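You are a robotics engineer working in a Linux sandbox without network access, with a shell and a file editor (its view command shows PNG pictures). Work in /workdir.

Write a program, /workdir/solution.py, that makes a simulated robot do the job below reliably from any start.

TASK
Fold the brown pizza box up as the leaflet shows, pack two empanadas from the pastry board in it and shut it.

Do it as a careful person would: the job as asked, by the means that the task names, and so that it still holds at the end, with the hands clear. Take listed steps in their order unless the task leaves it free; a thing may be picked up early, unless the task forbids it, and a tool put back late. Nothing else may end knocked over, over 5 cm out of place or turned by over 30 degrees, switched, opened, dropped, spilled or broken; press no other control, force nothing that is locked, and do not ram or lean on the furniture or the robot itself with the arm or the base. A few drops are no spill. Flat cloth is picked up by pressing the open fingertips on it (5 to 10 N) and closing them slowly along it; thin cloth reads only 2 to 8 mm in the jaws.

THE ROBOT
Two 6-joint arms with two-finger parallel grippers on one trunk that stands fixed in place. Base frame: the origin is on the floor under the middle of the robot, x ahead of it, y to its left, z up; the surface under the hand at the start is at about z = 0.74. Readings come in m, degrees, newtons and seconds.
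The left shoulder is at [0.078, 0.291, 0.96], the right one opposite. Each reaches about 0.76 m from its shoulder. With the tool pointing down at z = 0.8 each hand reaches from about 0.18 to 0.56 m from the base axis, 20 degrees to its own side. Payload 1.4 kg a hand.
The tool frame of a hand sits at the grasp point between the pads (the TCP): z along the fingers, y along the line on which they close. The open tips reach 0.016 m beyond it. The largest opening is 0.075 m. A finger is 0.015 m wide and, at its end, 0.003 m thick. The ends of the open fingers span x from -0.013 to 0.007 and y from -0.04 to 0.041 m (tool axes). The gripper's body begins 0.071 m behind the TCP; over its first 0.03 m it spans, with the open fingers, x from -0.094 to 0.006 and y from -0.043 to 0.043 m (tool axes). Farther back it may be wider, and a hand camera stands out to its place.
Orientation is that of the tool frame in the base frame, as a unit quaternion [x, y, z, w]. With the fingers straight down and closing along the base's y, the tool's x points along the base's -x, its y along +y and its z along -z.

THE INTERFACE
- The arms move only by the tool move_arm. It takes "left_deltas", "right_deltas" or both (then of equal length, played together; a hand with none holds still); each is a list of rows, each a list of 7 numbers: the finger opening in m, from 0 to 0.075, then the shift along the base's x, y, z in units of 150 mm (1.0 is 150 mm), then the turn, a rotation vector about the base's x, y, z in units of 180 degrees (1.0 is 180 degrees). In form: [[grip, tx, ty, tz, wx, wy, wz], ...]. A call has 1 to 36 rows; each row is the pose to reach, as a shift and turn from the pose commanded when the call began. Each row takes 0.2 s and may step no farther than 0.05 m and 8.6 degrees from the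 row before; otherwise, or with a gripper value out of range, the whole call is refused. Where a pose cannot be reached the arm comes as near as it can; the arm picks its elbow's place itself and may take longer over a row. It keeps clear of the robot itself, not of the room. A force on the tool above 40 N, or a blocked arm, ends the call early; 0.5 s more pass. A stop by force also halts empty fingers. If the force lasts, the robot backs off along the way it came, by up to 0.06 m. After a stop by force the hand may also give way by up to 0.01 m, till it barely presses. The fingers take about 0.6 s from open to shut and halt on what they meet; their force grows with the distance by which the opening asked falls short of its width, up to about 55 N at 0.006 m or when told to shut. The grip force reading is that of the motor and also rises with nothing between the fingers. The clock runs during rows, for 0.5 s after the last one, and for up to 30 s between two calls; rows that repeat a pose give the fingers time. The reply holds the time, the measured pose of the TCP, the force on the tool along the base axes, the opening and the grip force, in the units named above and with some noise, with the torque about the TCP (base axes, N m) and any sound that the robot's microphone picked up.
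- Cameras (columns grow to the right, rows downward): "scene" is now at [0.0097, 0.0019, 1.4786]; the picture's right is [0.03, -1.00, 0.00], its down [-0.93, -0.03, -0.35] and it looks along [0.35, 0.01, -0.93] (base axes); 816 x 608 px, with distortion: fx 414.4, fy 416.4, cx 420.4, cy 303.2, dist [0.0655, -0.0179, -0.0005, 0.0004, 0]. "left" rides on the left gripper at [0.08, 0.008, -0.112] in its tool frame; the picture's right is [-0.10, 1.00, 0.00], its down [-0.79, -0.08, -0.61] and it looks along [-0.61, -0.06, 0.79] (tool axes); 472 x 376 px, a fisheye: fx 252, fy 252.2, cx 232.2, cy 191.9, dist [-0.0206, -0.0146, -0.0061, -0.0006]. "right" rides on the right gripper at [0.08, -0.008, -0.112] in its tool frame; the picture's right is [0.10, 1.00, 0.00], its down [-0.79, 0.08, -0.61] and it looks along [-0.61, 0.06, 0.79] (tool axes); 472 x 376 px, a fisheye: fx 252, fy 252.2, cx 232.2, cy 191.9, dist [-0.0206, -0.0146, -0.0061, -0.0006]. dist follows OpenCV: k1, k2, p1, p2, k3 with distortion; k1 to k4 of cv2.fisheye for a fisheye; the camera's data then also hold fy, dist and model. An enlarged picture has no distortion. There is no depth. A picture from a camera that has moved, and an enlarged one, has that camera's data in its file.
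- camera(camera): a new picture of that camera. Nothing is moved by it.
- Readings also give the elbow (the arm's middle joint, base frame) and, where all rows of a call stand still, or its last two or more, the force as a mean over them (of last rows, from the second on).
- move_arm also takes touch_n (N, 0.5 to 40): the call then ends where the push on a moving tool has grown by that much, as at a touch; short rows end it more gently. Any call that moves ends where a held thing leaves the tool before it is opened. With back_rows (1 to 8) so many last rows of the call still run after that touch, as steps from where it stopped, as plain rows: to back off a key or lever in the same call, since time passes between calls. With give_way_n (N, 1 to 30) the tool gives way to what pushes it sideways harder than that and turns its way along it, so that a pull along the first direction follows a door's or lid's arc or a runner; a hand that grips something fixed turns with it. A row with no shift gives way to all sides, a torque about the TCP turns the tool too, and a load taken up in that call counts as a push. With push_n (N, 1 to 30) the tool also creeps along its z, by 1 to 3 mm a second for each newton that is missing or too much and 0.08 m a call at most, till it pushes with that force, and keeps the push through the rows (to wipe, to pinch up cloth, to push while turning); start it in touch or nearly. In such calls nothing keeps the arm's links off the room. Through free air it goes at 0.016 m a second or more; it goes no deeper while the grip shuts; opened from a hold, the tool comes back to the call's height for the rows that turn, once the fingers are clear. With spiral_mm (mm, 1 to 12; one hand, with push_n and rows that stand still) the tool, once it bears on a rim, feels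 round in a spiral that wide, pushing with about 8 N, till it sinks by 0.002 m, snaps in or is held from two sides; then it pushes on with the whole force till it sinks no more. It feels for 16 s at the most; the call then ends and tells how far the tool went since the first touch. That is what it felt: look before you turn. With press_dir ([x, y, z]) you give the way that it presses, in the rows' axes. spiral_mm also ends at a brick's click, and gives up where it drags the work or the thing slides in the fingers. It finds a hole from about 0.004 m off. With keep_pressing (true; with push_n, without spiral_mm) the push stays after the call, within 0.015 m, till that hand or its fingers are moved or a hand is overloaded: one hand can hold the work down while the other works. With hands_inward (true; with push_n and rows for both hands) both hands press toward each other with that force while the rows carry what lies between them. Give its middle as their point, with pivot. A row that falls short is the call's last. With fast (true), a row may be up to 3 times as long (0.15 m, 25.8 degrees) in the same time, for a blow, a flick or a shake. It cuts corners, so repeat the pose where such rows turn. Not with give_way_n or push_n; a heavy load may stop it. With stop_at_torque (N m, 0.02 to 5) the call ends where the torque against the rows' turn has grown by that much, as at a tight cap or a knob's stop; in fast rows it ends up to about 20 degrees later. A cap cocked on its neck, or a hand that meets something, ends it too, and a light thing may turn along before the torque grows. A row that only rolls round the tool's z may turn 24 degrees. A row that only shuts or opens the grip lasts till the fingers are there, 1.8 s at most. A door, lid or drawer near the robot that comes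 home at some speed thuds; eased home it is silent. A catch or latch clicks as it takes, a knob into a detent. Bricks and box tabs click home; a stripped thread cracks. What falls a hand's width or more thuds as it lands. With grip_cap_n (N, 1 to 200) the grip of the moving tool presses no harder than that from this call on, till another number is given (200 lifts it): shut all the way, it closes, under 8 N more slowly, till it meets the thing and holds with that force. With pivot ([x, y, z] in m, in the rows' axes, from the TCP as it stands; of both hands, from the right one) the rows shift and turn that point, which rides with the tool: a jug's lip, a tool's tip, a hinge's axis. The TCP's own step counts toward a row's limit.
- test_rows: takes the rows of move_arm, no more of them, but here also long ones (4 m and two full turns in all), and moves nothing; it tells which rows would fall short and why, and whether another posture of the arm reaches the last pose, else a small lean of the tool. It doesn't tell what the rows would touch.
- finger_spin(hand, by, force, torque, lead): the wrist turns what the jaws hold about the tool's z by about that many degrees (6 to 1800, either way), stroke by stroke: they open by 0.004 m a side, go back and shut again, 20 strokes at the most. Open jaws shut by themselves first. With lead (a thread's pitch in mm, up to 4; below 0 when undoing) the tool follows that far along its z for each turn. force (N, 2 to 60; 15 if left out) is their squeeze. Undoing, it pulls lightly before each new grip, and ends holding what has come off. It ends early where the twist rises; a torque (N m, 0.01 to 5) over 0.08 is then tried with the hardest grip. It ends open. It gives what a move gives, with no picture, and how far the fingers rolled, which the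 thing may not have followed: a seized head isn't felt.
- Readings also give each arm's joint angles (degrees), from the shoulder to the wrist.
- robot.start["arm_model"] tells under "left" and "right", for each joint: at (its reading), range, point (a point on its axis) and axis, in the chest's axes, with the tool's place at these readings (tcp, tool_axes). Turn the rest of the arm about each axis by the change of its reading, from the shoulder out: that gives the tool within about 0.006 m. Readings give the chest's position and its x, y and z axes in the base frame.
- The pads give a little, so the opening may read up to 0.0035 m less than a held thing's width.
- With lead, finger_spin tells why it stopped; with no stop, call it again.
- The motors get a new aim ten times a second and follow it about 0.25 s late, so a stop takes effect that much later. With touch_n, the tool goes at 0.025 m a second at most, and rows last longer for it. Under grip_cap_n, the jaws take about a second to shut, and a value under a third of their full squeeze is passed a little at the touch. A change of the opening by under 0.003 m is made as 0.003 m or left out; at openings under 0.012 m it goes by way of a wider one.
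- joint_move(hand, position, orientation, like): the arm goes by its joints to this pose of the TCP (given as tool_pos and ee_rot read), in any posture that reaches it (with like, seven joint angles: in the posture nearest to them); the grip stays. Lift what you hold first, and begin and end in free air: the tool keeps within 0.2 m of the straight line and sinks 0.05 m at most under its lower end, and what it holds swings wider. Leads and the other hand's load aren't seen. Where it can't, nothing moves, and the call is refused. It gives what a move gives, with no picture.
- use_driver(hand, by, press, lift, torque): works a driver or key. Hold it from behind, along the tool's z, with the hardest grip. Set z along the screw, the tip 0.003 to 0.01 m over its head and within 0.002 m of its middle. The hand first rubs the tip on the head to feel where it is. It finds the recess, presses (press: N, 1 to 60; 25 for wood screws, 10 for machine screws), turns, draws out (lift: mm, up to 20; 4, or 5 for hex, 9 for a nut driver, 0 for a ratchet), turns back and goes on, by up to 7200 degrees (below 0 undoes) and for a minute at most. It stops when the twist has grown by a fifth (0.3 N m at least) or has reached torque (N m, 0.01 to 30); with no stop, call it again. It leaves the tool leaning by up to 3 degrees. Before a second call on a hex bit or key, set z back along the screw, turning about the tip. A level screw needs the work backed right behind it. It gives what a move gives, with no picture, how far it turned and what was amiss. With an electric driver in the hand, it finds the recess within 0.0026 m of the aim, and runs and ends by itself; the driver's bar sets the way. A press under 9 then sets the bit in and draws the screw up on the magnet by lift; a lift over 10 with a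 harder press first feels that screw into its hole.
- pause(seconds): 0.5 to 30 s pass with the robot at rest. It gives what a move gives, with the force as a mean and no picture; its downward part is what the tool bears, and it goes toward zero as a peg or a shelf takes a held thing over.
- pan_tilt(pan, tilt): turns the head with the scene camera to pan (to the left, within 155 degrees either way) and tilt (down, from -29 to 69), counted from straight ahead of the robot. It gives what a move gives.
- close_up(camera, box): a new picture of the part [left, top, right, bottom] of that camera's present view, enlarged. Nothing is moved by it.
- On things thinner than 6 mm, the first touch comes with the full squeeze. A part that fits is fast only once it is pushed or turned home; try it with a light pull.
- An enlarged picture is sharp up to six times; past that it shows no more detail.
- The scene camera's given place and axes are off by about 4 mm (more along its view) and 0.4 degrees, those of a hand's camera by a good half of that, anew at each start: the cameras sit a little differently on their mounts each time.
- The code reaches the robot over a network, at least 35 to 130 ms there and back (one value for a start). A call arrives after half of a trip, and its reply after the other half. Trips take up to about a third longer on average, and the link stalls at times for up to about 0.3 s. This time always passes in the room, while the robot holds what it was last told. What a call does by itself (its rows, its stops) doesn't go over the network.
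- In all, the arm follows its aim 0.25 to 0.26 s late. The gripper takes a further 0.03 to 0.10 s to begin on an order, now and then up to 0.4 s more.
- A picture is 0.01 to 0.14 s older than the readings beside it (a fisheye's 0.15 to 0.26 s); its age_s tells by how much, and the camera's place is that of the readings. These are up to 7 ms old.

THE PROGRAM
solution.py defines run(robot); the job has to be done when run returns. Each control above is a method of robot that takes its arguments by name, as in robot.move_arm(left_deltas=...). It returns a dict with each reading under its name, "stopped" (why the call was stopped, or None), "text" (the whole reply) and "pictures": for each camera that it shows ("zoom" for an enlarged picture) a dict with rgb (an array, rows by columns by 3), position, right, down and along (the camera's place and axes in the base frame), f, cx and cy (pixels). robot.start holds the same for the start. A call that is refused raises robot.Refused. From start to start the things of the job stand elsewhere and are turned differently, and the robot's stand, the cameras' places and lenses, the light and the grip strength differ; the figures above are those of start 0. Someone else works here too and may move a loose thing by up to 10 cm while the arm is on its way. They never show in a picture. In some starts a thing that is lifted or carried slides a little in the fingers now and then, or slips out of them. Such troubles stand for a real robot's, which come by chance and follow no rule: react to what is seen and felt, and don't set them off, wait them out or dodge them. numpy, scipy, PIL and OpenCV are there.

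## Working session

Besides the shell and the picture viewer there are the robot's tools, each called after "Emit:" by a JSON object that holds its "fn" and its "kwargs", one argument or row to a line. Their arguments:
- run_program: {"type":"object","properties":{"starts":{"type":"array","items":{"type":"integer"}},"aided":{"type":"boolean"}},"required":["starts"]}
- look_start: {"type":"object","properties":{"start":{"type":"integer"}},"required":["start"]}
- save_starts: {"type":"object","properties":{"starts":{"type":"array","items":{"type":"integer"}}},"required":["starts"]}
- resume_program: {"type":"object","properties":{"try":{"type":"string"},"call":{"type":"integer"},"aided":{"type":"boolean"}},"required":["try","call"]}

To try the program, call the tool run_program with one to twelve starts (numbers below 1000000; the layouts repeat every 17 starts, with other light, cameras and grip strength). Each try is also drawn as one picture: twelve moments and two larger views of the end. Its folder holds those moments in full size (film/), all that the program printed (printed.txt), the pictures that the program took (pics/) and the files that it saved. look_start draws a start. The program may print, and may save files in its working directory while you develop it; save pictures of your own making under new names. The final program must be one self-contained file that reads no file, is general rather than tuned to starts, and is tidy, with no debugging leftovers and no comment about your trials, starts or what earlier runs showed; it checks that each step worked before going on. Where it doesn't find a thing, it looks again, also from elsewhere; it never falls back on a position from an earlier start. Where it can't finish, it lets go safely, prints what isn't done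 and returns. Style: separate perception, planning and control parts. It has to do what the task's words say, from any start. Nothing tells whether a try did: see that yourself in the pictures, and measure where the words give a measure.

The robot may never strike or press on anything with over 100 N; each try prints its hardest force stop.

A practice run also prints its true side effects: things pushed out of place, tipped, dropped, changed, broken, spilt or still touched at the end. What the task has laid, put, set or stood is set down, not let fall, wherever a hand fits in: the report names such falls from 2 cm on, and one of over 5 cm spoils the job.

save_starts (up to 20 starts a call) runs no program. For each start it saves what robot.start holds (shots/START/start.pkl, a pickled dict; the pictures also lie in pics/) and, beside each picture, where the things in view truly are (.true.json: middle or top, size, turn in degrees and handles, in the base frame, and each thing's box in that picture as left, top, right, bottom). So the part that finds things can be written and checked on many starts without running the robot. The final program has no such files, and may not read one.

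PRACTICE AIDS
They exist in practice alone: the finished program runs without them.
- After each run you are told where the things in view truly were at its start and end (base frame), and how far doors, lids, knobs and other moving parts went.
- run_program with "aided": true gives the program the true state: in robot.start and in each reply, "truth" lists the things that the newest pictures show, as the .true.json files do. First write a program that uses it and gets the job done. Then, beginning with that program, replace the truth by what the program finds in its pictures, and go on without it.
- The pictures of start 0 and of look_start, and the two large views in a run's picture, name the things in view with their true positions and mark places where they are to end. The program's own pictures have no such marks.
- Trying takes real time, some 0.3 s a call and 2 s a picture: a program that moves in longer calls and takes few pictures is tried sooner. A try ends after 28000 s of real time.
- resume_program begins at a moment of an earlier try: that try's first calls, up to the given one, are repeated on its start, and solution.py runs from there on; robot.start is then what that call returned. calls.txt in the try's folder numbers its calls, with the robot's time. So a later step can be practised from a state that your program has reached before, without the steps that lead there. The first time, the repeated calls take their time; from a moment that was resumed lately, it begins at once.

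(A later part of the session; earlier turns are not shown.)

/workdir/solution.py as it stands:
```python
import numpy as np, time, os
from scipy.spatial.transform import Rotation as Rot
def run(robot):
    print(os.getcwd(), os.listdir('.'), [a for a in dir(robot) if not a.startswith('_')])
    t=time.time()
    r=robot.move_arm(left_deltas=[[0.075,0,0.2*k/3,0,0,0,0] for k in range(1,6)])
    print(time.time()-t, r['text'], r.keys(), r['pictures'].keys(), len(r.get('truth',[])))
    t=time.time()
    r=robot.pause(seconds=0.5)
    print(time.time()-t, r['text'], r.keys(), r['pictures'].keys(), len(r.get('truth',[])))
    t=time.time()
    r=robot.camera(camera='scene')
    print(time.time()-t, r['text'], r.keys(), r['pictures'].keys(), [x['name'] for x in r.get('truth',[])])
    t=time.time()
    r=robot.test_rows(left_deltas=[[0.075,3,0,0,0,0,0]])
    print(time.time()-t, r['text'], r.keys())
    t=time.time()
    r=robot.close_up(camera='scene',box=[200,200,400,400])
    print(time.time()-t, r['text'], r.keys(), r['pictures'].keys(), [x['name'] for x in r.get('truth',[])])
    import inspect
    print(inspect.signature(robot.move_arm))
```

```bash
cd /workdir; head -45 runs/003_start16/printed.txt | cut -c1-600; ls runs/003_start16/pics; python3 -c "import mujoco; print(mujoco.__version__)"; python3 -m pip list 2>/dev/null | head -60
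```

```text
/workdir/runs/003_start16 ['.link', 'solution.py', 'printed.txt', 'pics'] ['Refused', 'start']
1.3494157791137695 clock: 1.6
left_tool_pos: [0.3117, 0.1643, 0.9894]
left_ee_rot: [0.002, 1.0, 0.004, -0.01]
left_contact_force: [6.6, -3.1, 2.9]
left_wrist_torque: [0.01, 0.06, 0.08]
left_opening: 0.0752
left_grip_force: 0.1
left_joint angles: [24.7, 12.8, 0.0, 88.3, 80.1, 90.0, 24.5]
left_elbow: [0.131, 0.267, 1.217]
right_tool_pos: [0.3087, -0.1199, 0.9831]
right_ee_rot: [-0.007, 1.0, 0.006, -0.002]
right_contact_force: [0.4, 0.2, 0.5]
right_wrist_torque: [0.02, -0.02, 0.01]
right_opening: 0.0752
right_grip_force: 0.1
right_joint angles: [31.3, 15.7, 0.0, 86.0, 78.1, 89.2, 30.5]
right_elbow: [0.1379, -0.253, 1.2141]
left joints allow a turn about the tool's z of: [150.0, -90.0]
chest position: [0.0, 0.0, 0.9599]
chest axes: [[1.0, 0.0, 0.0], [0.0, 1.0, 0.0], [0.0, 0.0, 1.0]]
head pan, tilt: [-10.4, 64.7] dict_keys(['stopped', 'text', 'clock', 'left_tool_pos', 'left_ee_rot', 'left_contact_force', 'left_wrist_torque', 'left_opening', 'left_grip_force', 'left_joint angles', 'left_elbow', 'right_tool_pos', 'right_ee_rot', 'right_contact_force', 'right_wrist_torque', 'right_opening', 'right_grip_force', 'right_joint angles', 'right_elbow', "left joints allow a turn about the tool's z of", 'chest position', 'chest axes', 'head pan, tilt', 'truth', 'pictures']) dict_keys([]) 16
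0.8442480564117432 clock: 2.8
left_tool_pos: [0.312, 0.1644, 0.9893]
left_ee_rot: [0.004, 1.0, 0.004, -0.009]
left_contact_force: [6.0, -3.8, 2.7]
left_mean force: [5.73, -4.26, 3.07]
left_wrist_torque: [0.0, 0.09, 0.09]
left_opening: 0.0752
left_grip_force: 0.1
left_joint angles: [24.7, 12.8, 0.0, 88.3, 80.0, 90.0, 24.1]
left_elbow: [0.131, 0.267, 1.217]
right_tool_pos: [0.3087, -0.1199, 0.9831]
right_ee_rot: [-0.007, 1.0, 0.006, -0.002]
right_contact_force: [-0.4, -1.1, -0.5]
right_mean force: [-0.25, 0.29, -0.08]
right_wrist_torque: [-0.02, 0.01, 0.03]
right_opening: 0.0752
right_grip_force: 0.0
right_joint angles: [31.3, 15.7, 0.0, 86.0, 78.1, 89.2, 30.5]
right_elbow: [0.1379, -0.253, 1.2141]
chest position: [0.0, 0.0, 0.9599]
chest axes: [[1.0, 0.0, 0.0], [0.0, 1.0, 0.0], [0.0, 0.0, 1.0]]
head pan, tilt: [-10.4, 64.7] dict_keys(['stopped', 'text', 'clock', 'left_tool_pos', 'left_ee_rot', 'left_contact_force', 'left_mean force', 'left_wrist_torque', 'left_opening', 'left_grip_force', 'left_joint angles', 'left_elbow', 'right_tool_pos', 'right_ee_rot', 'right_contact_force', 'right_mean force', 'right_wrist_torque', 'right_opening', 'right_grip_force', 'right_joint angles', 'right_elbow', 'chest position', 'chest axes', 'head pan, tilt', 'truth', 'pictures']) dict_keys([]) 16
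1.461958408355713 taken dict_keys(['stopped', 'text', 'taken', 'truth', 'pictures']) dict_keys(['scene']) ['brown pizza box', 'empanada', 'brown pizza box inside', 'empanada', 'pastry board', 'brown pizza box left side', 'brown pizza box left back ear', 'brown pizza box left front ear', 'brown pizza box back wall', 'brown pizza box front wall', 'brown pizza box inner wall', 'brown pizza box wall top', 'brown pizza box right side', 'brown pizza box left lid wing', 'brown pizza box lid', 'brown pizza box right back ear']
000_left.json
000_left.png
000_right.json
000_right.png
000_scene.json
000_scene.png
003_scene.json
003_scene.png
005_zoom.json
005_zoom.png
3.10.0
```

```bash
cd /workdir; cat > dev/lib0.py <<'E'
import numpy as np, pickle, cv2
from scipy.spatial.transform import Rotation as Rot
np.set_printoptions(precision=4, suppress=True, linewidth=160)
DOWN = np.diag([-1., 1., -1.])
def rot(axis, deg):
    a = np.asarray({'x':(1,0,0),'y':(0,1,0),'z':(0,0,1)}[axis] if isinstance(axis,str) else axis, float)
    return Rot.from_rotvec(a/np.linalg.norm(a)*np.radians(deg)).as_matrix()
def rvec(R): return Rot.from_matrix(R).as_rotvec()
class Hand:
    def __init__(s, name, r):
        s.name = name; s.read(r); s.cp = s.p.copy(); s.cR = s.R.copy(); s.g = min(0.075, s.open)
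    def read(s, r):
        n = s.name
        s.p = np.array(r[n+'_tool_pos']); s.R = Rot.from_quat(r[n+'_ee_rot']).as_matrix()
        s.f = np.array(r.get(n+'_mean force', r[n+'_contact_force'])); s.open = r[n+'_opening']; s.q = np.array(r[n+'_joint angles']); s.gf = r[n+'_grip_force']
    def __str__(s):
        return f"{s.name} p{s.p*1000} err{np.round((s.p-s.cp)*1000,1)} rerr{np.round(np.degrees(rvec(s.R@s.cR.T)),1)} f{s.f} open {s.open*1000:.1f} gf {s.gf} q{s.q}"
class Bot:
    def __init__(s, robot):
        s.r = robot; s.L = Hand('left', robot.start); s.Rr = Hand('right', robot.start); s.h = {'left': s.L, 'right': s.Rr}; s.n = 0; s.last = robot.start
    def call(s, name, **k):
        r = getattr(s.r, name)(**k); s.n += 1; s.last = r
        if 'left_tool_pos' in r:
            for h in s.h.values(): h.read(r)
        return r
    def rows(s, h, wps, v, w):
        out = []; p, R, g = h.cp, h.cR, h.g
        for wp in wps:
            p1 = p if wp[0] is None else np.asarray(wp[0], float); R1 = R if len(wp) < 2 or wp[1] is None else wp[1]; g1 = g if len(wp) < 3 or wp[2] is None else wp[2]
            rv = rvec(R1@R.T)
            n = wp[3] if len(wp) > 3 else max(1, int(np.ceil(max(np.linalg.norm(p1-p)/(v*0.2), np.degrees(np.linalg.norm(rv))/(w*0.2))-1e-6)))
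            for k in range(1, n+1):
                out.append((p+(p1-p)*k/n, Rot.from_rotvec(rv*k/n).as_matrix()@R, g+(g1-g)*k/n))
            p, R, g = p1, R1, g1
        return out
    def move(s, left=None, right=None, v=0.2, w=40, **opt):
        rs = {n: s.rows(s.h[n], x, v, w) for n, x in (('left', left), ('right', right)) if x is not None}
        N = max(len(x) for x in rs.values())
        for x in rs.values(): x += [x[-1]]*(N-len(x))
        for a in range(0, N, 36):
            k = {}
            for n, x in rs.items():
                h = s.h[n]
                k[n+'_deltas'] = [[float(g)]+((p-h.cp)/0.15).tolist()+(rvec(R@h.cR.T)/np.pi).tolist() for p, R, g in x[a:a+36]]
            r = s.call('move_arm', **k, **opt)
            for n, x in rs.items():
                h = s.h[n]; h.cp, h.cR, h.g = x[a:a+36][-1]
            if r['stopped']:
                print('STOP', r['stopped'])
                for n in rs:
                    h = s.h[n]; h.cp, h.cR = h.p.copy(), h.R.copy()
                return r
        return r
    def settle(s, name, p, R=None, n=2):
        h = s.h[name]
        for _ in range(n):
            s.move(**{name: [(h.cp+(p-h.p), h.cR if R is None else R@h.R.T@h.cR, None)]})
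    def zoom(s, P, half=70):
        c = s.scene
        u, v = project(c, np.asarray(P, float))
        hx, hy = half, half*608/816
        u = np.clip(u, hx, 816-hx); v = np.clip(v, hy, 608-hy)
        return s.call('close_up', camera='scene', box=[int(u-hx), int(v-hy), int(u+hx), int(v+hy)])
    def look(s, cam):
        r = s.call('camera', camera=cam)
        if cam == 'scene': s.scene = {k: v for k, v in r['pictures']['scene'].items() if k != 'rgb'}
        return r
    def angles(s, r=None):
        r = r or s.last
        t = {x['name'].replace('brown pizza box', 'B').strip(): x for x in r.get('truth', [])}
        return ' '.join(f"{k[2:].replace(' ','_')}={x['now']:.0f}" for k, x in t.items() if 'now' in x and k[0]=='B') + (f" | box {t['B']['centre']} {t['B']['yaw']} tilt {t['B']['tilt']}" if 'B' in t else '')
    def save(s, tag, **extra):
        pickle.dump(dict(h={n: (h.cp, h.cR, h.g) for n, h in s.h.items()}, n=s.n, scene=getattr(s,'scene',None), extra=extra), open(f'ck_{tag}.pkl', 'wb')); print('CHECKPOINT', tag, 'call', s.n)
    def load(s, path):
        d = pickle.load(open(path, 'rb'))
        for n, x in d['h'].items(): s.h[n].cp, s.h[n].cR, s.h[n].g = x
        s.n = d['n']; s.scene = d['scene']; return d['extra']
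def project(c, P):
    d = np.asarray(P)-np.asarray(c['position']); x = d@np.asarray(c['right']); y = d@np.asarray(c['down']); z = d@np.asarray(c['along'])
    m = c.get('model')
    if m == 'fisheye':
        r = np.hypot(x, y)+1e-12; t = np.arctan2(r, z); k = c['dist']; td = t*(1+k[0]*t**2+k[1]*t**4+k[2]*t**6+k[3]*t**8); a, b = x/r*td, y/r*td
    else:
        a, b = x/z, y/z
        if m == 'radial':
            k = c['dist']; r2 = a*a+b*b; f = 1+k[0]*r2+k[1]*r2**2+k[4]*r2**3
            a, b = a*f+2*k[2]*a*b+k[3]*(r2+2*a*a), b*f+k[2]*(r2+2*b*b)+2*k[3]*a*b
    return c['cx']+c['f']*a, c['cy']+c.get('fy', c['f'])*b
E
cat > dev/mk.sh <<'E'
#!/bin/bash
cat /workdir/dev/lib0.py "$@" > /workdir/solution.py
E
chmod +x dev/mk.sh
cat > dev/e1.py <<'E'
def run(robot):
    b=Bot(robot); b.scene=robot.start['pictures']['scene']
    b.move(left=[([0.3,0.45,1.0],DOWN)])
    # right hand pointing to +y, closing along x
    R1=rot('x',90)@rot('z',90)@DOWN
    b.move(right=[([0.35,-0.1,1.0],rot('z',-90)@DOWN),])
    print(b.Rr)
    for R in (rot('x',90)@rot('z',-90)@DOWN, rot('x',90)@DOWN):
        b.move(right=[([0.33,0.05,1.0],R,0.075)]); print(b.Rr)
        b.zoom(b.Rr.p-b.Rr.R[:,2]*0.07,130)
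        b.move(right=[(None,None,0.0),(None,None,0.0,4)]); print(b.Rr)
        b.zoom(b.Rr.p-b.Rr.R[:,2]*0.04,70)
        b.look('right')
E
dev/mk.sh dev/e1.py
```

```text
(no output)
```

Emit:
{"fn": "run_program", "kwargs": {
  "starts": [16]
}}

```text
start 16: the program ran to its end; ended at 15 s after 12 calls; force stops 0; side effects: none; picture: runs/004_start16/film.png
truly, at the start (base frame, m): brown pizza box middle [0.387, 0.152, 0.741], turned -6.0 degrees; empanada middle [0.333, -0.188, 0.769], turned 117.0 degrees; brown pizza box inside top [0.387, 0.153, 0.743], turned -6.0 degrees; empanada middle [0.41, -0.136, 0.769], turned 129.0 degrees; pastry board middle [0.372, -0.162, 0.747], turned 124.0 degrees; brown pizza box left side middle [0.285, 0.163, 0.741], turned to 0.0 degrees (shut 90.0, open 0.0); brown pizza box left front ear middle [0.274, 0.063, 0.741], turned to -0.0 degrees (shut 90.0, open 0.0); brown pizza box front wall middle [0.377, 0.054, 0.741], turned to -0.0 degrees (shut 90.0, open 0.0); brown pizza box wall top middle [0.374, 0.029, 0.741], turned to -0.0 degrees (shut 90.0, open 0.0); brown pizza box inner wall middle [0.372, 0.005, 0.741], turned to 0.0 degrees (shut 90.0, open 0.0); brown pizza box left back ear middle [0.295, 0.26, 0.741], turned to 0.0 degrees (shut 90.0, open 0.0); brown pizza box back wall middle [0.398, 0.249, 0.741], turned to -0.0 degrees (shut 90.0, open 0.0); brown pizza box right side middle [0.49, 0.141, 0.741], turned to 0.0 degrees (shut 90.0, open 0.0); brown pizza box right front ear middle [0.479, 0.041, 0.741], turned to -0.0 degrees (shut 90.0, open 0.0); brown pizza box right back ear middle [0.5, 0.238, 0.741], turned to 0.0 degrees (shut 90.0, open 0.0); brown pizza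 box left lid wing middle [0.315, 0.354, 0.741], turned to 0.0 degrees (shut 90.0, open 0.0)
truly, at the end (base frame, m): brown pizza box middle [0.387, 0.152, 0.741], turned -6.0 degrees; empanada middle [0.333, -0.188, 0.769], turned 117.0 degrees; brown pizza box inside top [0.387, 0.153, 0.743], turned -6.0 degrees; empanada middle [0.41, -0.136, 0.769], turned 129.0 degrees; brown pizza box inner wall middle [0.372, 0.005, 0.741], turned to 0.0 degrees (shut 90.0, open 0.0); brown pizza box wall top middle [0.374, 0.029, 0.741], turned to -0.0 degrees (shut 90.0, open 0.0); brown pizza box front wall middle [0.377, 0.054, 0.741], turned to -0.0 degrees (shut 90.0, open 0.0); pastry board middle [0.372, -0.162, 0.747], turned 124.0 degrees; brown pizza box left lid wing middle [0.315, 0.354, 0.741], turned to 0.0 degrees (shut 90.0, open 0.0); brown pizza box left front ear middle [0.274, 0.063, 0.741], turned to -0.0 degrees (shut 90.0, open 0.0); brown pizza box lid flap middle [0.417, 0.43, 0.741], turned to 0.0 degrees (shut 90.0, open 0.0); brown pizza box right front ear middle [0.479, 0.041, 0.741], turned to -0.0 degrees (shut 90.0, open 0.0); brown pizza box lid middle [0.408, 0.342, 0.741], turned to 0.0 degrees (shut 90.0, open 0.0); brown pizza box left back ear middle [0.295, 0.26, 0.741], turned to 0.0 degrees (shut 90.0, open 0.0); brown pizza box left side middle [0.285, 0.163, 0.741], turned to 0.0 degrees (shut 90.0, open 0.0); brown pizza box right side middle [0.49, 0.141, 0.741], turned to 0.0 degrees (shut 90.0, open 0.0)
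truly, parts that move: brown pizza box left side turns from 90 (shut) to 0 (open) degrees: 0 at the start, 0 to 0 on the way, 0 at the end; brown pizza box left front ear turns from 90 (shut) to 0 (open) degrees: -0 at the start, -0 to -0 on the way, -0 at the end; brown pizza box front wall turns from 90 (shut) to 0 (open) degrees: -0 at the start, -0 to -0 on the way, -0 at the end; brown pizza box wall top turns from 90 (shut) to 0 (open) degrees: -0 at the start, -0 to -0 on the way, -0 at the end; brown pizza box inner wall turns from 90 (shut) to 0 (open) degrees: 0 at the start, 0 to 0 on the way, 0 at the end; brown pizza box left back ear turns from 90 (shut) to 0 (open) degrees: 0 at the start, 0 to 0 on the way, 0 at the end; brown pizza box back wall turns from 90 (shut) to 0 (open) degrees: -0 at the start, -0 to -0 on the way, -0 at the end; brown pizza box right side turns from 90 (shut) to 0 (open) degrees: 0 at the start, 0 to 0 on the way, 0 at the end
right p[352.2 -98.3 992.8] err[ 2.2  1.7 -7.2] rerr[0.4 0.6 2.6] f[ 3.1  1.1 -0.3] open 75.2 gf 0.1 q[ 27.8  14.    0.   85.9  80.4  89.3 115.2]
right p[342.  -47.2 990.7] err[ 12.  -97.2  -9.3] rerr[-58.9   0.8   1.3] f[6.5 1.7 1.8] open 75.2 gf 0.2 q[ 24.3   6.2   0.  106.7  54.5  61.3 117.2]
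right p[343.2 -45.  993.2] err[ 13.2 -95.   -6.8] rerr[-57.7   0.2   1.1] f[6.05 2.63 1.46] open 0.0 gf 42.4 q[ 24.3   6.1   0.  106.9  53.5  60.3 117.2]
right p[343.9 -44.4 987.4] err[ 13.9 -94.4 -12.6] rerr[ -3.3   3.2 -55.8] f[ 2.2 -0.6  2.8] open 74.4 gf 0.0 q[ 36.3  -1.    0.  165.4 -70.3  92.1  91.4]
right p[ 345.1  -44.6 1003.1] err[ 15.1 -94.6   3.1] rerr[ -0.1   0.3 -56. ] f[ 0.99 -0.61  4.05] open 0.0 gf 37.7 q[ 36.3  -0.9   0.  165.5 -74.4  92.3  90.3]
```

```bash
cd /workdir; cat > dev/sheet.py <<'E'
import sys,glob,numpy as np
from PIL import Image,ImageDraw
# sheet.py run cols width [patterns...]
run=sorted(glob.glob(f'/workdir/runs/{sys.argv[1]}*'))[-1]; cols=int(sys.argv[2]); W=int(sys.argv[3])
fs=sorted(glob.glob(run+'/pics/*.png'))
fs=[f for f in fs if not f.split('/')[-1].startswith('000_')]
if len(sys.argv)>4:
    a=sys.argv[4:]
    if ':' in a[0]:
        lo,hi=a[0].split(':'); fs=[f for f in fs if int(lo or 0)<=int(f.split('/')[-1].split('_')[0])<=int(hi or 9999)]
        if len(a)>1: fs=[f for f in fs if any(x in f.split('/')[-1] for x in a[1:])]
    else: fs=[f for f in fs if any(x in f.split('/')[-1] for x in a)]
H=int(W*0.75); rows=(len(fs)+cols-1)//cols
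S=Image.new('RGB',(W*cols,H*rows))
for i,f in enumerate(fs):
    im=Image.open(f).convert('RGB')
    a=np.array(im).astype(float); g=min(2.0,235/np.percentile(a,99)); im=Image.fromarray((255*np.clip(a*max(g,1)/255,0,1)**0.85).astype('u1'))
    k=min(W/im.width,H/im.height); im=im.resize((int(im.width*k),int(im.height*k)),Image.LANCZOS)
    ImageDraw.Draw(im).text((3,3),f.split('/')[-1][:-4],fill='yellow'); S.paste(im,(i%cols*W,i//cols*H))
S.save('/workdir/pics/s.png'); print(len(fs),S.size)
E
python3 dev/sheet.py 004 3 600
```

```text
6 (1800, 900)
```

View /workdir/pics/s.png

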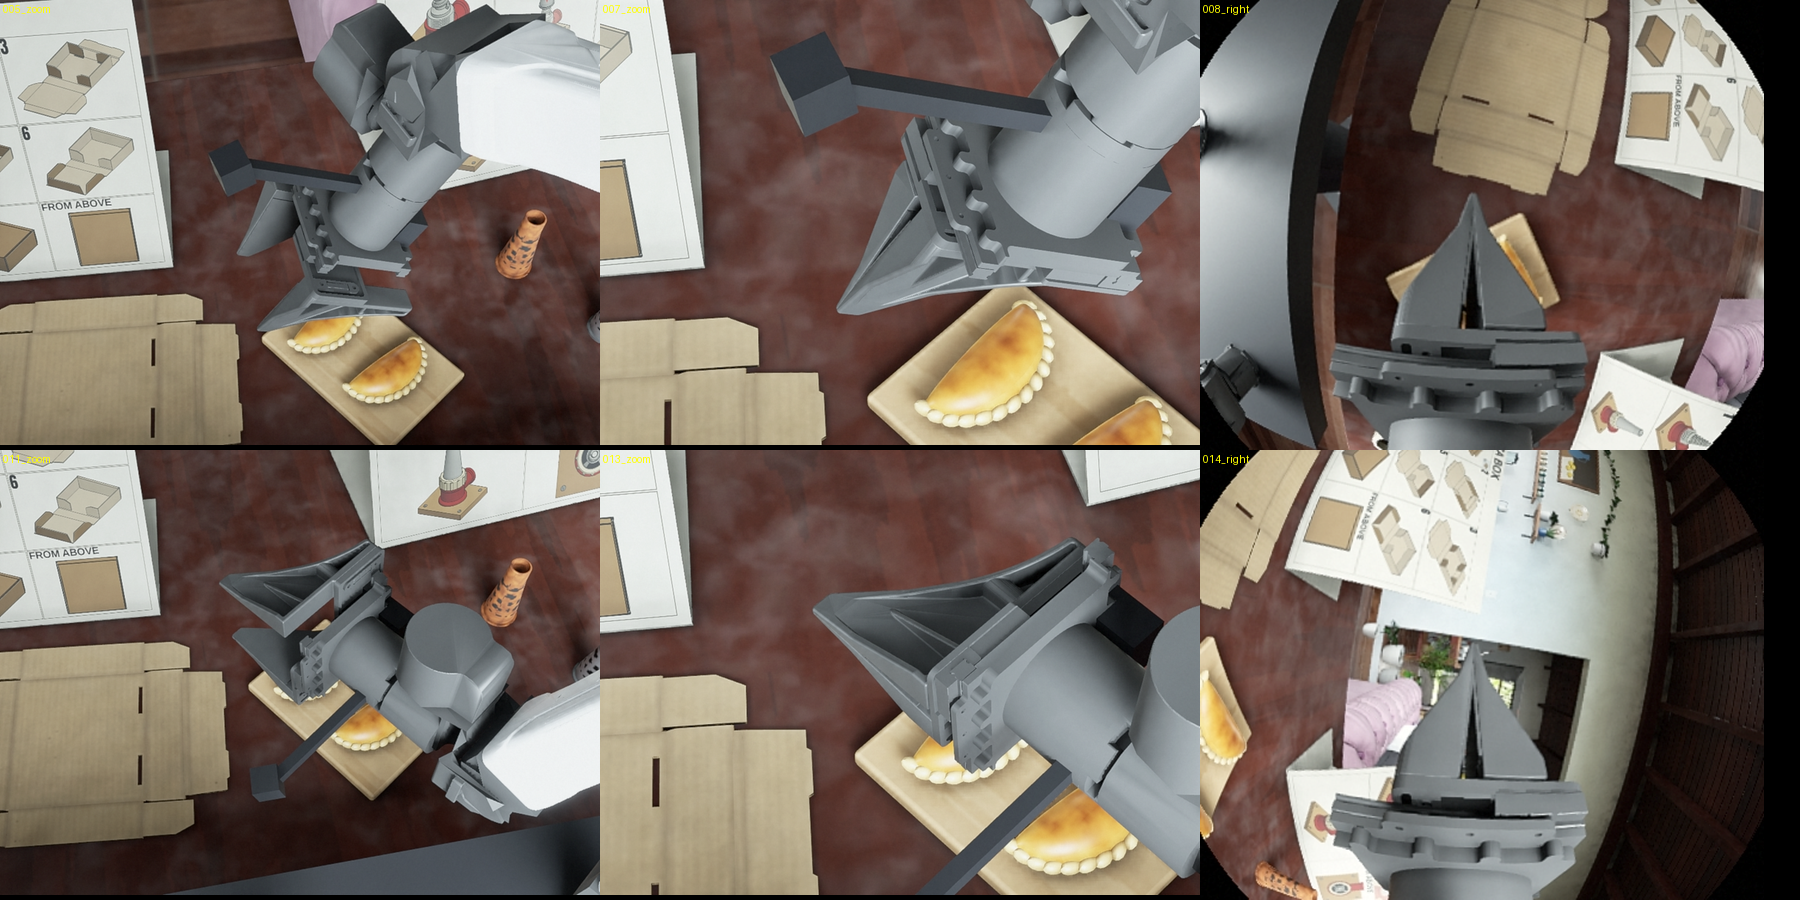

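```bash
cd /workdir; cat > dev/flat.py <<'E'
HALF = [(0,-167.6),(27.1,-167.6),(29.2,-170.6),(60.4,-170.6),(62.3,-167.6),(75.9,-167.6),(79,-119.7),(83,-119.7),None,(84.3,-120),(84.3,-129.2),(112.6,-129.2),(122.4,-109.5),(122.4,-73.6),(124.7,-73.6),(124.7,73.6),(122.4,73.6),(122.4,103.4),(112.6,123.2),(84.3,123.2),None,(84.5,127.3),(91.3,131.3),(98.5,139.3),(105.5,149.8),(112,164.2),(112,241.5),(77.3,254.8),(77.3,262.5),(72.3,262.5),(60.4,296.3),(0,296.3)]
def outline_samples(step=4.):
    P,N,E=[],[],[]
    for i,(a,b) in enumerate(zip(HALF[:-1],HALF[1:])):
        if a is None or b is None: continue
        a,b=np.array(a,float),np.array(b,float); L=np.linalg.norm(b-a)
        if L<7: continue
        t=(b-a)/L; n=np.array([t[1],-t[0]]); k=max(1,int((L-4)/step))
        for d in 2+(L-4)*(np.arange(k)+.5)/k:
            for s in (1,-1):
                p=a+t*d; P.append([s*p[0]/1000,p[1]/1000,0.0]); N.append([s*n[0],n[1],0]); E.append(i)
    return np.array(P),np.array(N),np.array(E)
def card_image(rgb):
    f=rgb.astype(np.float32)
    return np.sqrt(f[...,1]+4)
def sample(img,x,y): return cv2.remap(img,x.astype(np.float32),y.astype(np.float32),cv2.INTER_LINEAR,borderMode=cv2.BORDER_REPLICATE)
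def find_edges(img,cam,P,N,reach):
    uv=np.stack(project(cam,P),1); e=1e-3
    t=np.stack(project(cam,P+e*np.cross([0,0,1.],N)),1)-uv; t/=np.linalg.norm(t,axis=1)[:,None]
    n=np.stack([t[:,1],-t[:,0]],1); n*=np.sign(((np.stack(project(cam,P+e*N),1)-uv)*n).sum(1))[:,None]
    s=np.arange(-reach-1,reach+1.01,.5)
    prof=sum(sample(img,uv[:,:1]+n[:,:1]*s+k*t[:,:1],uv[:,1:]+n[:,1:]*s+k*t[:,1:]) for k in (-1,0,1))/3
    g=prof[:,:-4]-prof[:,4:]; s=s[2:-2]
    j=np.clip(np.argmax(g*(1-0.3*np.abs(s)/reach),1),1,len(s)-2); i=np.arange(len(j))
    a,b,c=g[i,j-1],g[i,j],g[i,j+1]; off=np.clip(0.5*(a-c)/np.minimum(a-2*b+c,-1e-6),-1,1)
    d=s[j]+0.5*off; H,W=img.shape
    ok=(b>0.8)&(uv[:,0]>4)&(uv[:,1]>4)&(uv[:,0]<W-5)&(uv[:,1]<H-5)&((P-cam['position'])@np.asarray(cam['along'])>0.02)
    return uv+n*d[:,None],n,ok,b
def fit_pose(rgb,cam,R,c,dof=6,reaches=(20,12,8,4,3,2),mask=None):
    """Pose (R,c) of the blank's top face in the frame of cam's given data."""
    img=cv2.GaussianBlur(card_image(rgb),(0,0),0.7); P0,N0,E=outline_samples()
    idx=[0,1,5] if dof==3 else list(range(6))
    for reach in reaches:
        q,n,ok,b=find_edges(img,cam,P0@R.T+c,N0@R.T,reach)
        if mask is not None: ok&=sample(mask.astype(np.float32),q[:,:1],q[:,1:])[:,0]<0.01
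        for it in range(4):
            P=P0@R.T+c; res=((q-np.stack(project(cam,P),1))*n).sum(1); J=[]
            for k in idx:
                d=np.eye(3)[k] if k<3 else np.cross(np.eye(3)[k-3],P-c)
                J.append(((np.stack(project(cam,P+1e-5*d),1)-np.stack(project(cam,P),1))*n).sum(1)/1e-5)
            J=np.array(J).T; w=ok/(1+(res/max(0.4,reach/(3+2*it)))**2)**2
            x=np.zeros(6); x[idx]=np.linalg.solve((J.T*w)@J+np.eye(len(idx))*10,(J.T*w)@res)
            c=c+x[:3]; R=Rot.from_rotvec(x[3:]).as_matrix()@R
    inl=ok&(np.abs(res)<1)
    return R,c,dict(n=int(inl.sum()),rms=float(np.sqrt(np.mean(res[inl]**2))),res=res,inl=inl,E=E,P=P,J=J)
E
cat > dev/e2.py <<'E'
def run(robot):
    b=Bot(robot); b.scene=robot.start['pictures']['scene']
    T={t['name']:t for t in robot.start['truth']}; c=np.array(T['brown pizza box']['centre'])
    b.move(left=[([0.3,0.5,1.0],DOWN)],right=[([0.3,-0.35,1.0],DOWN)])
    b.zoom(c+[0,0.06,0],150)
    log=[]
    rng=np.random.default_rng(1)
    for name,park,yaws in (('left',[0.3,0.5,1.0],(0,-40,-80,40,70)),('right',[0.3,-0.35,1.0],(0,-40,40,90,130))):
        h=b.h[name]
        for k in range(14):
            yaw=yaws[k%5]; tilt=rng.uniform(-20,20,2)*(k>=5)
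            R=rot('x',tilt[0])@rot('y',tilt[1]*0.5-5*(k>=5))@rot('z',yaw)@DOWN
            p=c+np.r_[rng.uniform(-0.06,0.03),rng.uniform(-0.05,0.08),rng.uniform(0.05,0.12)]
            if k==0: b.move(**{name:[(p+[0,0,0.15],R,0.075)]})
            b.move(**{name:[(p,R,0.075 if k%2==0 else 0.0),(None,None,None,1)]})
            r=b.look(name); print(h)
            log.append(dict(name=name,p=h.p,R=h.R,q=h.q,cp=h.cp,cR=h.cR,open=h.open,f=h.f,pic=r['pictures'][name]))
        b.move(**{name:[(h.cp+[0,0,0.15],),(park,DOWN)]})
    pickle.dump(dict(log=log,start=robot.start),open('log.pkl','wb'))
E
dev/mk.sh dev/e2.py
```

```text
(no output)
```

Emit:
{"fn": "run_program", "kwargs": {
  "starts": [16,3],
  "aided": true
}}

```text
start 16: the program ran to its end; ended at 89 s after 62 calls; force stops 0; side effects: none; picture: runs/005_start16/film.png
truly, at the start (base frame, m): brown pizza box middle [0.387, 0.152, 0.741], turned -6.0 degrees; empanada middle [0.333, -0.188, 0.769], turned 117.0 degrees; brown pizza box inside top [0.387, 0.153, 0.743], turned -6.0 degrees; empanada middle [0.41, -0.136, 0.769], turned 129.0 degrees; pastry board middle [0.372, -0.162, 0.747], turned 124.0 degrees; brown pizza box left side middle [0.285, 0.163, 0.741], turned to 0.0 degrees (shut 90.0, open 0.0); brown pizza box left front ear middle [0.274, 0.063, 0.741], turned to -0.0 degrees (shut 90.0, open 0.0); brown pizza box front wall middle [0.377, 0.054, 0.741], turned to -0.0 degrees (shut 90.0, open 0.0); brown pizza box wall top middle [0.374, 0.029, 0.741], turned to -0.0 degrees (shut 90.0, open 0.0); brown pizza box inner wall middle [0.372, 0.005, 0.741], turned to 0.0 degrees (shut 90.0, open 0.0); brown pizza box left back ear middle [0.295, 0.26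, 0.741], turned to 0.0 degrees (shut 90.0, open 0.0); brown pizza box back wall middle [0.398, 0.249, 0.741], turned to -0.0 degrees (shut 90.0, open 0.0); brown pizza box right side middle [0.49, 0.141, 0.741], turned to 0.0 degrees (shut 90.0, open 0.0); brown pizza box right front ear middle [0.479, 0.041, 0.741], turned to -0.0 degrees (shut 90.0, open 0.0); brown pizza box right back ear middle [0.5, 0.238, 0.741], turned to 0.0 degrees (shut 90.0, open 0.0); brown pizza box left lid wing middle [0.315, 0.354, 0.741], turned to 0.0 degrees (shut 90.0, open 0.0)
truly, at the end (base frame, m): brown pizza box middle [0.387, 0.152, 0.741], turned -6.0 degrees; empanada middle [0.333, -0.188, 0.769], turned 117.0 degrees; brown pizza box inside top [0.387, 0.153, 0.743], turned -6.0 degrees; empanada middle [0.41, -0.136, 0.769], turned 129.0 degrees; new sieve middle [0.36, -0.46, 0.786], turned -90.0 degrees; ring nut middle [0.26, -0.49, 0.75], turned 180.0 degrees; brown pizza box lid flap middle [0.417, 0.43, 0.741], turned to 0.0 degrees (shut 90.0, open 0.0); brown pizza box left lid wing middle [0.315, 0.354, 0.741], turned to 0.0 degrees (shut 90.0, open 0.0); brown pizza box lid middle [0.408, 0.342, 0.741], turned to 0.0 degrees (shut 90.0, open 0.0); brown pizza box left back ear middle [0.295, 0.26, 0.741], turned to 0.0 degrees (shut 90.0, open 0.0); rusty sieve middle [0.47, -0.38, 0.786], turned -90.0 degrees; scrap tray middle [0.36, -0.8, 0.755], turned -90.0 degrees; brown pizza box right lid wing middle [0.501, 0.335, 0.741], turned to 0.0 degrees (shut 90.0, open 0.0); brown pizza box back wall middle [0.398, 0.249, 0.741], turned to -0.0 degrees (shut 90.0, open 0.0); brown pizza box right back ear middle [0.5, 0.238, 0.741], turned to 0.0 degrees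 (shut 90.0, open 0.0); brown pizza box left side middle [0.285, 0.163, 0.741], turned to 0.0 degrees (shut 90.0, open 0.0)
truly, parts that move: brown pizza box left side turns from 90 (shut) to 0 (open) degrees: 0 at the start, 0 to 0 on the way, 0 at the end; brown pizza box left front ear turns from 90 (shut) to 0 (open) degrees: -0 at the start, -0 to -0 on the way, -0 at the end; brown pizza box front wall turns from 90 (shut) to 0 (open) degrees: -0 at the start, -0 to -0 on the way, -0 at the end; brown pizza box wall top turns from 90 (shut) to 0 (open) degrees: -0 at the start, -0 to -0 on the way, -0 at the end; brown pizza box inner wall turns from 90 (shut) to 0 (open) degrees: 0 at the start, 0 to 0 on the way, 0 at the end; brown pizza box left back ear turns from 90 (shut) to 0 (open) degrees: 0 at the start, 0 to 0 on the way, 0 at the end; brown pizza box back wall turns from 90 (shut) to 0 (open) degrees: -0 at the start, -0 to -0 on the way, -0 at the end; brown pizza box right side turns from 90 (shut) to 0 (open) degrees: 0 at the start, 0 to 0 on the way, 0 at the end
rerr[ 1.  -1.   1.1] f[-7.3  0.1  0.3] open 0.0 gf 41.8 q[  9.8  31.9   0.   99.1  47.2  74.3 -29.3]
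left p[382.3 196.  844.9] err[-2.8  0.4 -4.6] rerr[-0.7  1.9  1.2] f[ 5.5 -1.3 -1. ] open 75.2 gf 0.1 q[ 22.3  13.4   0.  121.8  28.9  86.5 -54.6]
left p[388.7 207.3 857.7] err[ 4.2  0.6 -0.8] rerr[ 1.  -0.8 -1.3] f[ 3.5 -1.3  0. ] open 0.0 gf 41.3 q[  7.3  16.3   0.  115.6  35.8  83.7  47.3]
right p[359.  -62.5 847.5] err[ -48.5 -219.5   15.2] rerr[0.8 0.  0.5] f[0.4 0.2 1.8] open 75.2 gf 0.1 q[34.5 36.6  0.  86.6 56.3 89.3 34. ]
right p[361.8 -13.6 863.3] err[ -47.9 -223.1   10.3] rerr[ 1.  -0.6  0.7] f[-7.  -6.4 -0.7] open 0.0 gf 42.4 q[37.4 36.5  0.  83.1 59.4 89.6 76.6]
right p[344.8 -90.9 849.9] err[ -51.4 -220.4    0.7] rerr[-0.8  1.5 -1. ] f[ 4.3  4.9 -0.8] open 75.2 gf 0.1 q[36.5 34.3  0.  90.2 57.3 89.6 -2.5]
right p[291.4 -73.3 814.3] err[ -50.4 -224.1    1.1] rerr[-1.1  1.5 -1.3] f[ 4.8  5.4 -2.1] open 0.0 gf 42.4 q[ 49.1  29.9   0.  106.4  45.6  89.5 -39.6]
right p[ 312. -119.  812.] err[ -50.7 -221.8    2.6] rerr[-1.   1.7 -0.8] f[ 3.   4.8 -2. ] open 75.2 gf 0.0 q[ 43.6  21.8   0.  119.2  41.   89.6 -85.6]
right p[333.7 -67.6 850.9] err[ -50.3 -219.1    9.1] rerr[ 1.  -0.3  1.6] f[-4.9 -4.3  0.2] open 0.0 gf 42.1 q[ 40.7  23.8   0.  104.8  42.4 100.   38. ]
right p[353.5 -40.5 857. ] err[ -51.6 -224.7    9.3] rerr[-1.  -0.7  1.2] f[-5.8 -4.1 -0.3] open 75.2 gf 0.0 q[ 35.2  25.6   0.  102.   43.7  89.7  74.3]
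right p[296.5  11.7 819.4] err[ -48.2 -219.8   11.4] rerr[ 1.7 -0.3 -1.2] f[-5.  -7.  -0.2] open 0.0 gf 42.2 q[53.8 44.   0.  80.8 56.4 96.2 14.9]
right p[301.  -22.6 837.5] err[ -49.2 -223.8   -2.4] rerr[-0.7  1.9 -1.5] f[ 4.4  7.5 -1. ] open 75.2 gf 0.1 q[ 59.2  38.1   0.   90.   55.2 105.2 -30.2]
right p[321.7 -24.9 836.6] err[ -43.2 -213.3   13.7] rerr[ 1.9 -2.  -0.7] f[0.2 2.1 1.8] open 0.0 gf 38.0 q[ 58.9  38.3   0.   91.1  57.1 104.6 -70.2]
right p[343.2 -74.7 821.7] err[ -49.2 -224.2   -0.7] rerr[-1.3  0.7  1.4] f[ 6.7  4.3 -0.8] open 74.4 gf 0.1 q[33.4 36.3  0.  94.  50.7 86.8 32. ]
right p[296.  -85.  815.4] err[ -49.3 -223.9    2.4] rerr[-0.5  1.8  1.1] f[ 6.9  3.2 -1.6] open 0.0 gf 42.1 q[ 40.7  18.4   0.  121.8  34.8 101.4  78.4]
right p[370.2 -20.4 858.8] err[ -44.3 -223.1   12.4] rerr[ 0.8 -1.4 -1.5] f[-8.1 -8.8 -0.5] open 75.2 gf 0.0 q[44.6 48.3  0.  64.2 68.8 98.1  6.1]
right p[358.1 -32.1 823.6] err[ -51.5 -223.8   -2.4] rerr[-1.8  1.3 -0.8] f[ 5.9  6.2 -1.1] open 0.0 gf 42.2 q[ 44.4  35.3   0.   93.7  43.7  85.3 -44.2]

start 3: the program ran to its end; ended at 84 s after 62 calls; force stops 0; side effects: none; picture: runs/005_start3/film.png
truly, at the start (base frame, m): brown pizza box middle [0.393, 0.173, 0.741], turned -12.0 degrees; empanada middle [0.413, -0.222, 0.769], turned -37.0 degrees; brown pizza box inside top [0.393, 0.175, 0.743], turned -12.0 degrees; empanada middle [0.475, -0.153, 0.769], turned -49.0 degrees; new sieve middle [0.41, -0.46, 0.786], turned -90.0 degrees; ring nut middle [0.31, -0.49, 0.75], turned 180.0 degrees; brown pizza box left side middle [0.292, 0.195, 0.741], turned to 0.0 degrees (shut 90.0, open 0.0); brown pizza box front wall middle [0.373, 0.077, 0.741], turned to -0.0 degrees (shut 90.0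, open 0.0); brown pizza box left front ear middle [0.272, 0.096, 0.741], turned to -0.0 degrees (shut 90.0, open 0.0); brown pizza box back wall middle [0.413, 0.27, 0.741], turned to -0.0 degrees (shut 90.0, open 0.0); brown pizza box wall top middle [0.368, 0.053, 0.741], turned to -0.0 degrees (shut 90.0, open 0.0); brown pizza box left back ear middle [0.313, 0.29, 0.741], turned to 0.0 degrees (shut 90.0, open 0.0); brown pizza box right side middle [0.494, 0.152, 0.741], turned to 0.0 degrees (shut 90.0, open 0.0); brown pizza box inner wall middle [0.363, 0.029, 0.741], turned to 0.0 degrees (shut 90.0, open 0.0); brown pizza box right front ear middle [0.473, 0.054, 0.741], turned to -0.0 degrees (shut 90.0, open 0.0); brown pizza box right back ear middle [0.514, 0.248, 0.741], turned to 0.0 degrees (shut 90.0, open 0.0)
truly, at the end (base frame, m): brown pizza box middle [0.393, 0.173, 0.741], turned -12.0 degrees; empanada middle [0.413, -0.222, 0.769], turned -37.0 degrees; brown pizza box inside top [0.393, 0.175, 0.743], turned -12.0 degrees; empanada middle [0.475, -0.153, 0.769], turned -49.0 degrees; brown pizza box left lid wing middle [0.342, 0.383, 0.741], turned to 0.0 degrees (shut 90.0, open 0.0); ring nut middle [0.31, -0.49, 0.75], turned 180.0 degrees; brown pizza box lid flap middle [0.451, 0.447, 0.741], turned to 0.0 degrees (shut 90.0, open 0.0); new sieve middle [0.41, -0.46, 0.786], turned -90.0 degrees; brown pizza box lid middle [0.432, 0.361, 0.741], turned to 0.0 degrees (shut 90.0, open 0.0); brown pizza box left back ear middle [0.313, 0.29, 0.741], turned to 0.0 degrees (shut 90.0, open 0.0); brown pizza box back wall middle [0.413, 0.27, 0.741], turned to -0.0 degrees (shut 90.0, open 0.0); scrap tray middle [0.41, -0.8, 0.755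], turned -90.0 degrees; brown pizza box right lid wing middle [0.524, 0.344, 0.741], turned to 0.0 degrees (shut 90.0, open 0.0); brown pizza box left side middle [0.292, 0.195, 0.741], turned to 0.0 degrees (shut 90.0, open 0.0); brown pizza box right back ear middle [0.514, 0.248, 0.741], turned to 0.0 degrees (shut 90.0, open 0.0); rusty sieve middle [0.52, -0.38, 0.786], turned -90.0 degrees
truly, parts that move: brown pizza box left side turns from 90 (shut) to 0 (open) degrees: 0 at the start, 0 to 0 on the way, 0 at the end; brown pizza box front wall turns from 90 (shut) to 0 (open) degrees: -0 at the start, -0 to -0 on the way, -0 at the end; brown pizza box left front ear turns from 90 (shut) to 0 (open) degrees: -0 at the start, -0 to -0 on the way, -0 at the end; brown pizza box back wall turns from 90 (shut) to 0 (open) degrees: -0 at the start, -0 to -0 on the way, -0 at the end; brown pizza box wall top turns from 90 (shut) to 0 (open) degrees: -0 at the start, -0 to -0 on the way, -0 at the end; brown pizza box left back ear turns from 90 (shut) to 0 (open) degrees: 0 at the start, 0 to 0 on the way, 0 at the end; brown pizza box right side turns from 90 (shut) to 0 (open) degrees: 0 at the start, 0 to 0 on the way, 0 at the end; brown pizza box inner wall turns from 90 (shut) to 0 (open) degrees: 0 at the start, 0 to 0 on the way, 0 at the end
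rerr[ 1.  -0.8  0.8] f[-7.2 -1.1  0.4] open 0.0 gf 43.0 q[  6.7  33.1   0.   97.5  48.7  74.2 -32.8]
left p[388.6 216.4 844.1] err[-2.5 -0.2 -5.4] rerr[-0.6  2.1  1.4] f[ 5.6 -1.7  0. ] open 75.0 gf 0.0 q[ 18.4  13.6   0.  121.8  29.4  85.5 -58.4]
left p[398.7 227.3 861.3] err[ 8.2 -0.4  2.8] rerr[ 0.9 -1.9 -1.7] f[ 4.  -1.   0.4] open 0.0 gf 42.8 q[  3.7  16.9   0.  114.   36.2  82.8  43.4]
right p[359.7 -65.9 847. ] err[ -53.8 -243.9   14.7] rerr[0.5 0.3 0.5] f[1.6 0.4 1.2] open 75.0 gf 0.0 q[34.1 36.8  0.  86.5 56.7 89.5 33.6]
right p[361.1 -17.8 859.4] err[ -54.6 -248.3    6.4] rerr[0.5 0.1 1.2] f[-5.2 -5.1 -1.5] open 0.0 gf 39.6 q[37.  36.9  0.  83.5 59.4 89.5 75.8]
right p[343.6 -92.4 849.6] err[ -58.6 -242.9    0.4] rerr[-0.7  1.6 -0.8] f[ 5.4  6.  -0.4] open 74.8 gf 0.1 q[36.4 33.9  0.  90.9 56.9 89.5 -2.8]
right p[292.1 -76.4 814.8] err[ -55.7 -248.2    1.6] rerr[-0.9  1.4 -1.3] f[ 5.6  4.5 -1.1] open 0.0 gf 43.1 q[ 48.7  29.3   0.  107.1  45.2  89.5 -40. ]
right p[ 309.6 -121.5  811.6] err[ -59.1 -245.3    2.2] rerr[-0.9  1.6 -0.8] f[ 2.4  5.4 -2. ] open 74.5 gf 0.0 q[ 43.5  21.1   0.  120.3  40.3  89.6 -85.7]
right p[332.2 -70.  850.6] err[ -57.8 -242.5    8.8] rerr[ 0.9 -0.3  1.9] f[-5.9 -4.5 -0.6] open 0.0 gf 39.0 q[ 40.5  23.3   0.  105.6  42.1  99.9  37.6]
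right p[352.7 -42.8 858. ] err[ -58.4 -248.    10.3] rerr[-1.  -0.7  1.5] f[-4.9 -2.6  0.6] open 75.0 gf 0.1 q[ 34.9  25.1   0.  102.5  43.7  89.6  73.6]
right p[296.6   7.8 818.2] err[ -54.1 -244.7   10.2] rerr[ 1.5 -0.  -1.5] f[-5.5 -6.6  0.4] open 0.0 gf 42.9 q[53.5 43.8  0.  81.6 56.2 96.2 14.9]
right p[300.9 -25.2 839.2] err[ -55.3 -247.4   -0.7] rerr[-0.8  1.7 -1.4] f[ 4.9  6.9 -1.2] open 75.0 gf 0.0 q[ 59.1  37.4   0.   90.8  55.  105.4 -30.4]
right p[321.2 -27.7 838.4] err[ -49.7 -237.1   15.5] rerr[ 2.1 -2.2 -0.8] f[1.  1.  1.6] open 0.0 gf 44.0 q[ 58.8  37.4   0.   92.1  56.7 104.7 -70.2]
right p[342.1 -78.1 822.4] err[ -56.3 -248.6    0. ] rerr[-1.6  0.8  1.7] f[ 6.2  5.2 -0.7] open 75.0 gf 0.0 q[33.1 35.9  0.  94.6 50.7 87.  31.3]
right p[294.9 -88.  816.4] err[ -56.4 -247.9    3.4] rerr[-0.6  1.8  1. ] f[ 4.4  3.2 -1.8] open 0.0 gf 43.1 q[ 40.3  17.8   0.  122.4  34.9 101.4  78.2]
right p[370.6 -23.8 858. ] err[ -49.9 -247.5   11.6] rerr[ 0.7 -1.6 -1.6] f[-5.8 -6.5 -1.2] open 75.0 gf 0.0 q[44.3 47.9  0.  65.2 68.3 98.3  5.9]
right p[358.4 -34.9 825.5] err[ -57.2 -247.6   -0.5] rerr[-1.8  1.  -1. ] f[ 5.5  5.9 -1.2] open 0.0 gf 43.0 q[ 44.1  34.6   0.   94.4  43.5  85.5 -44.2]
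```

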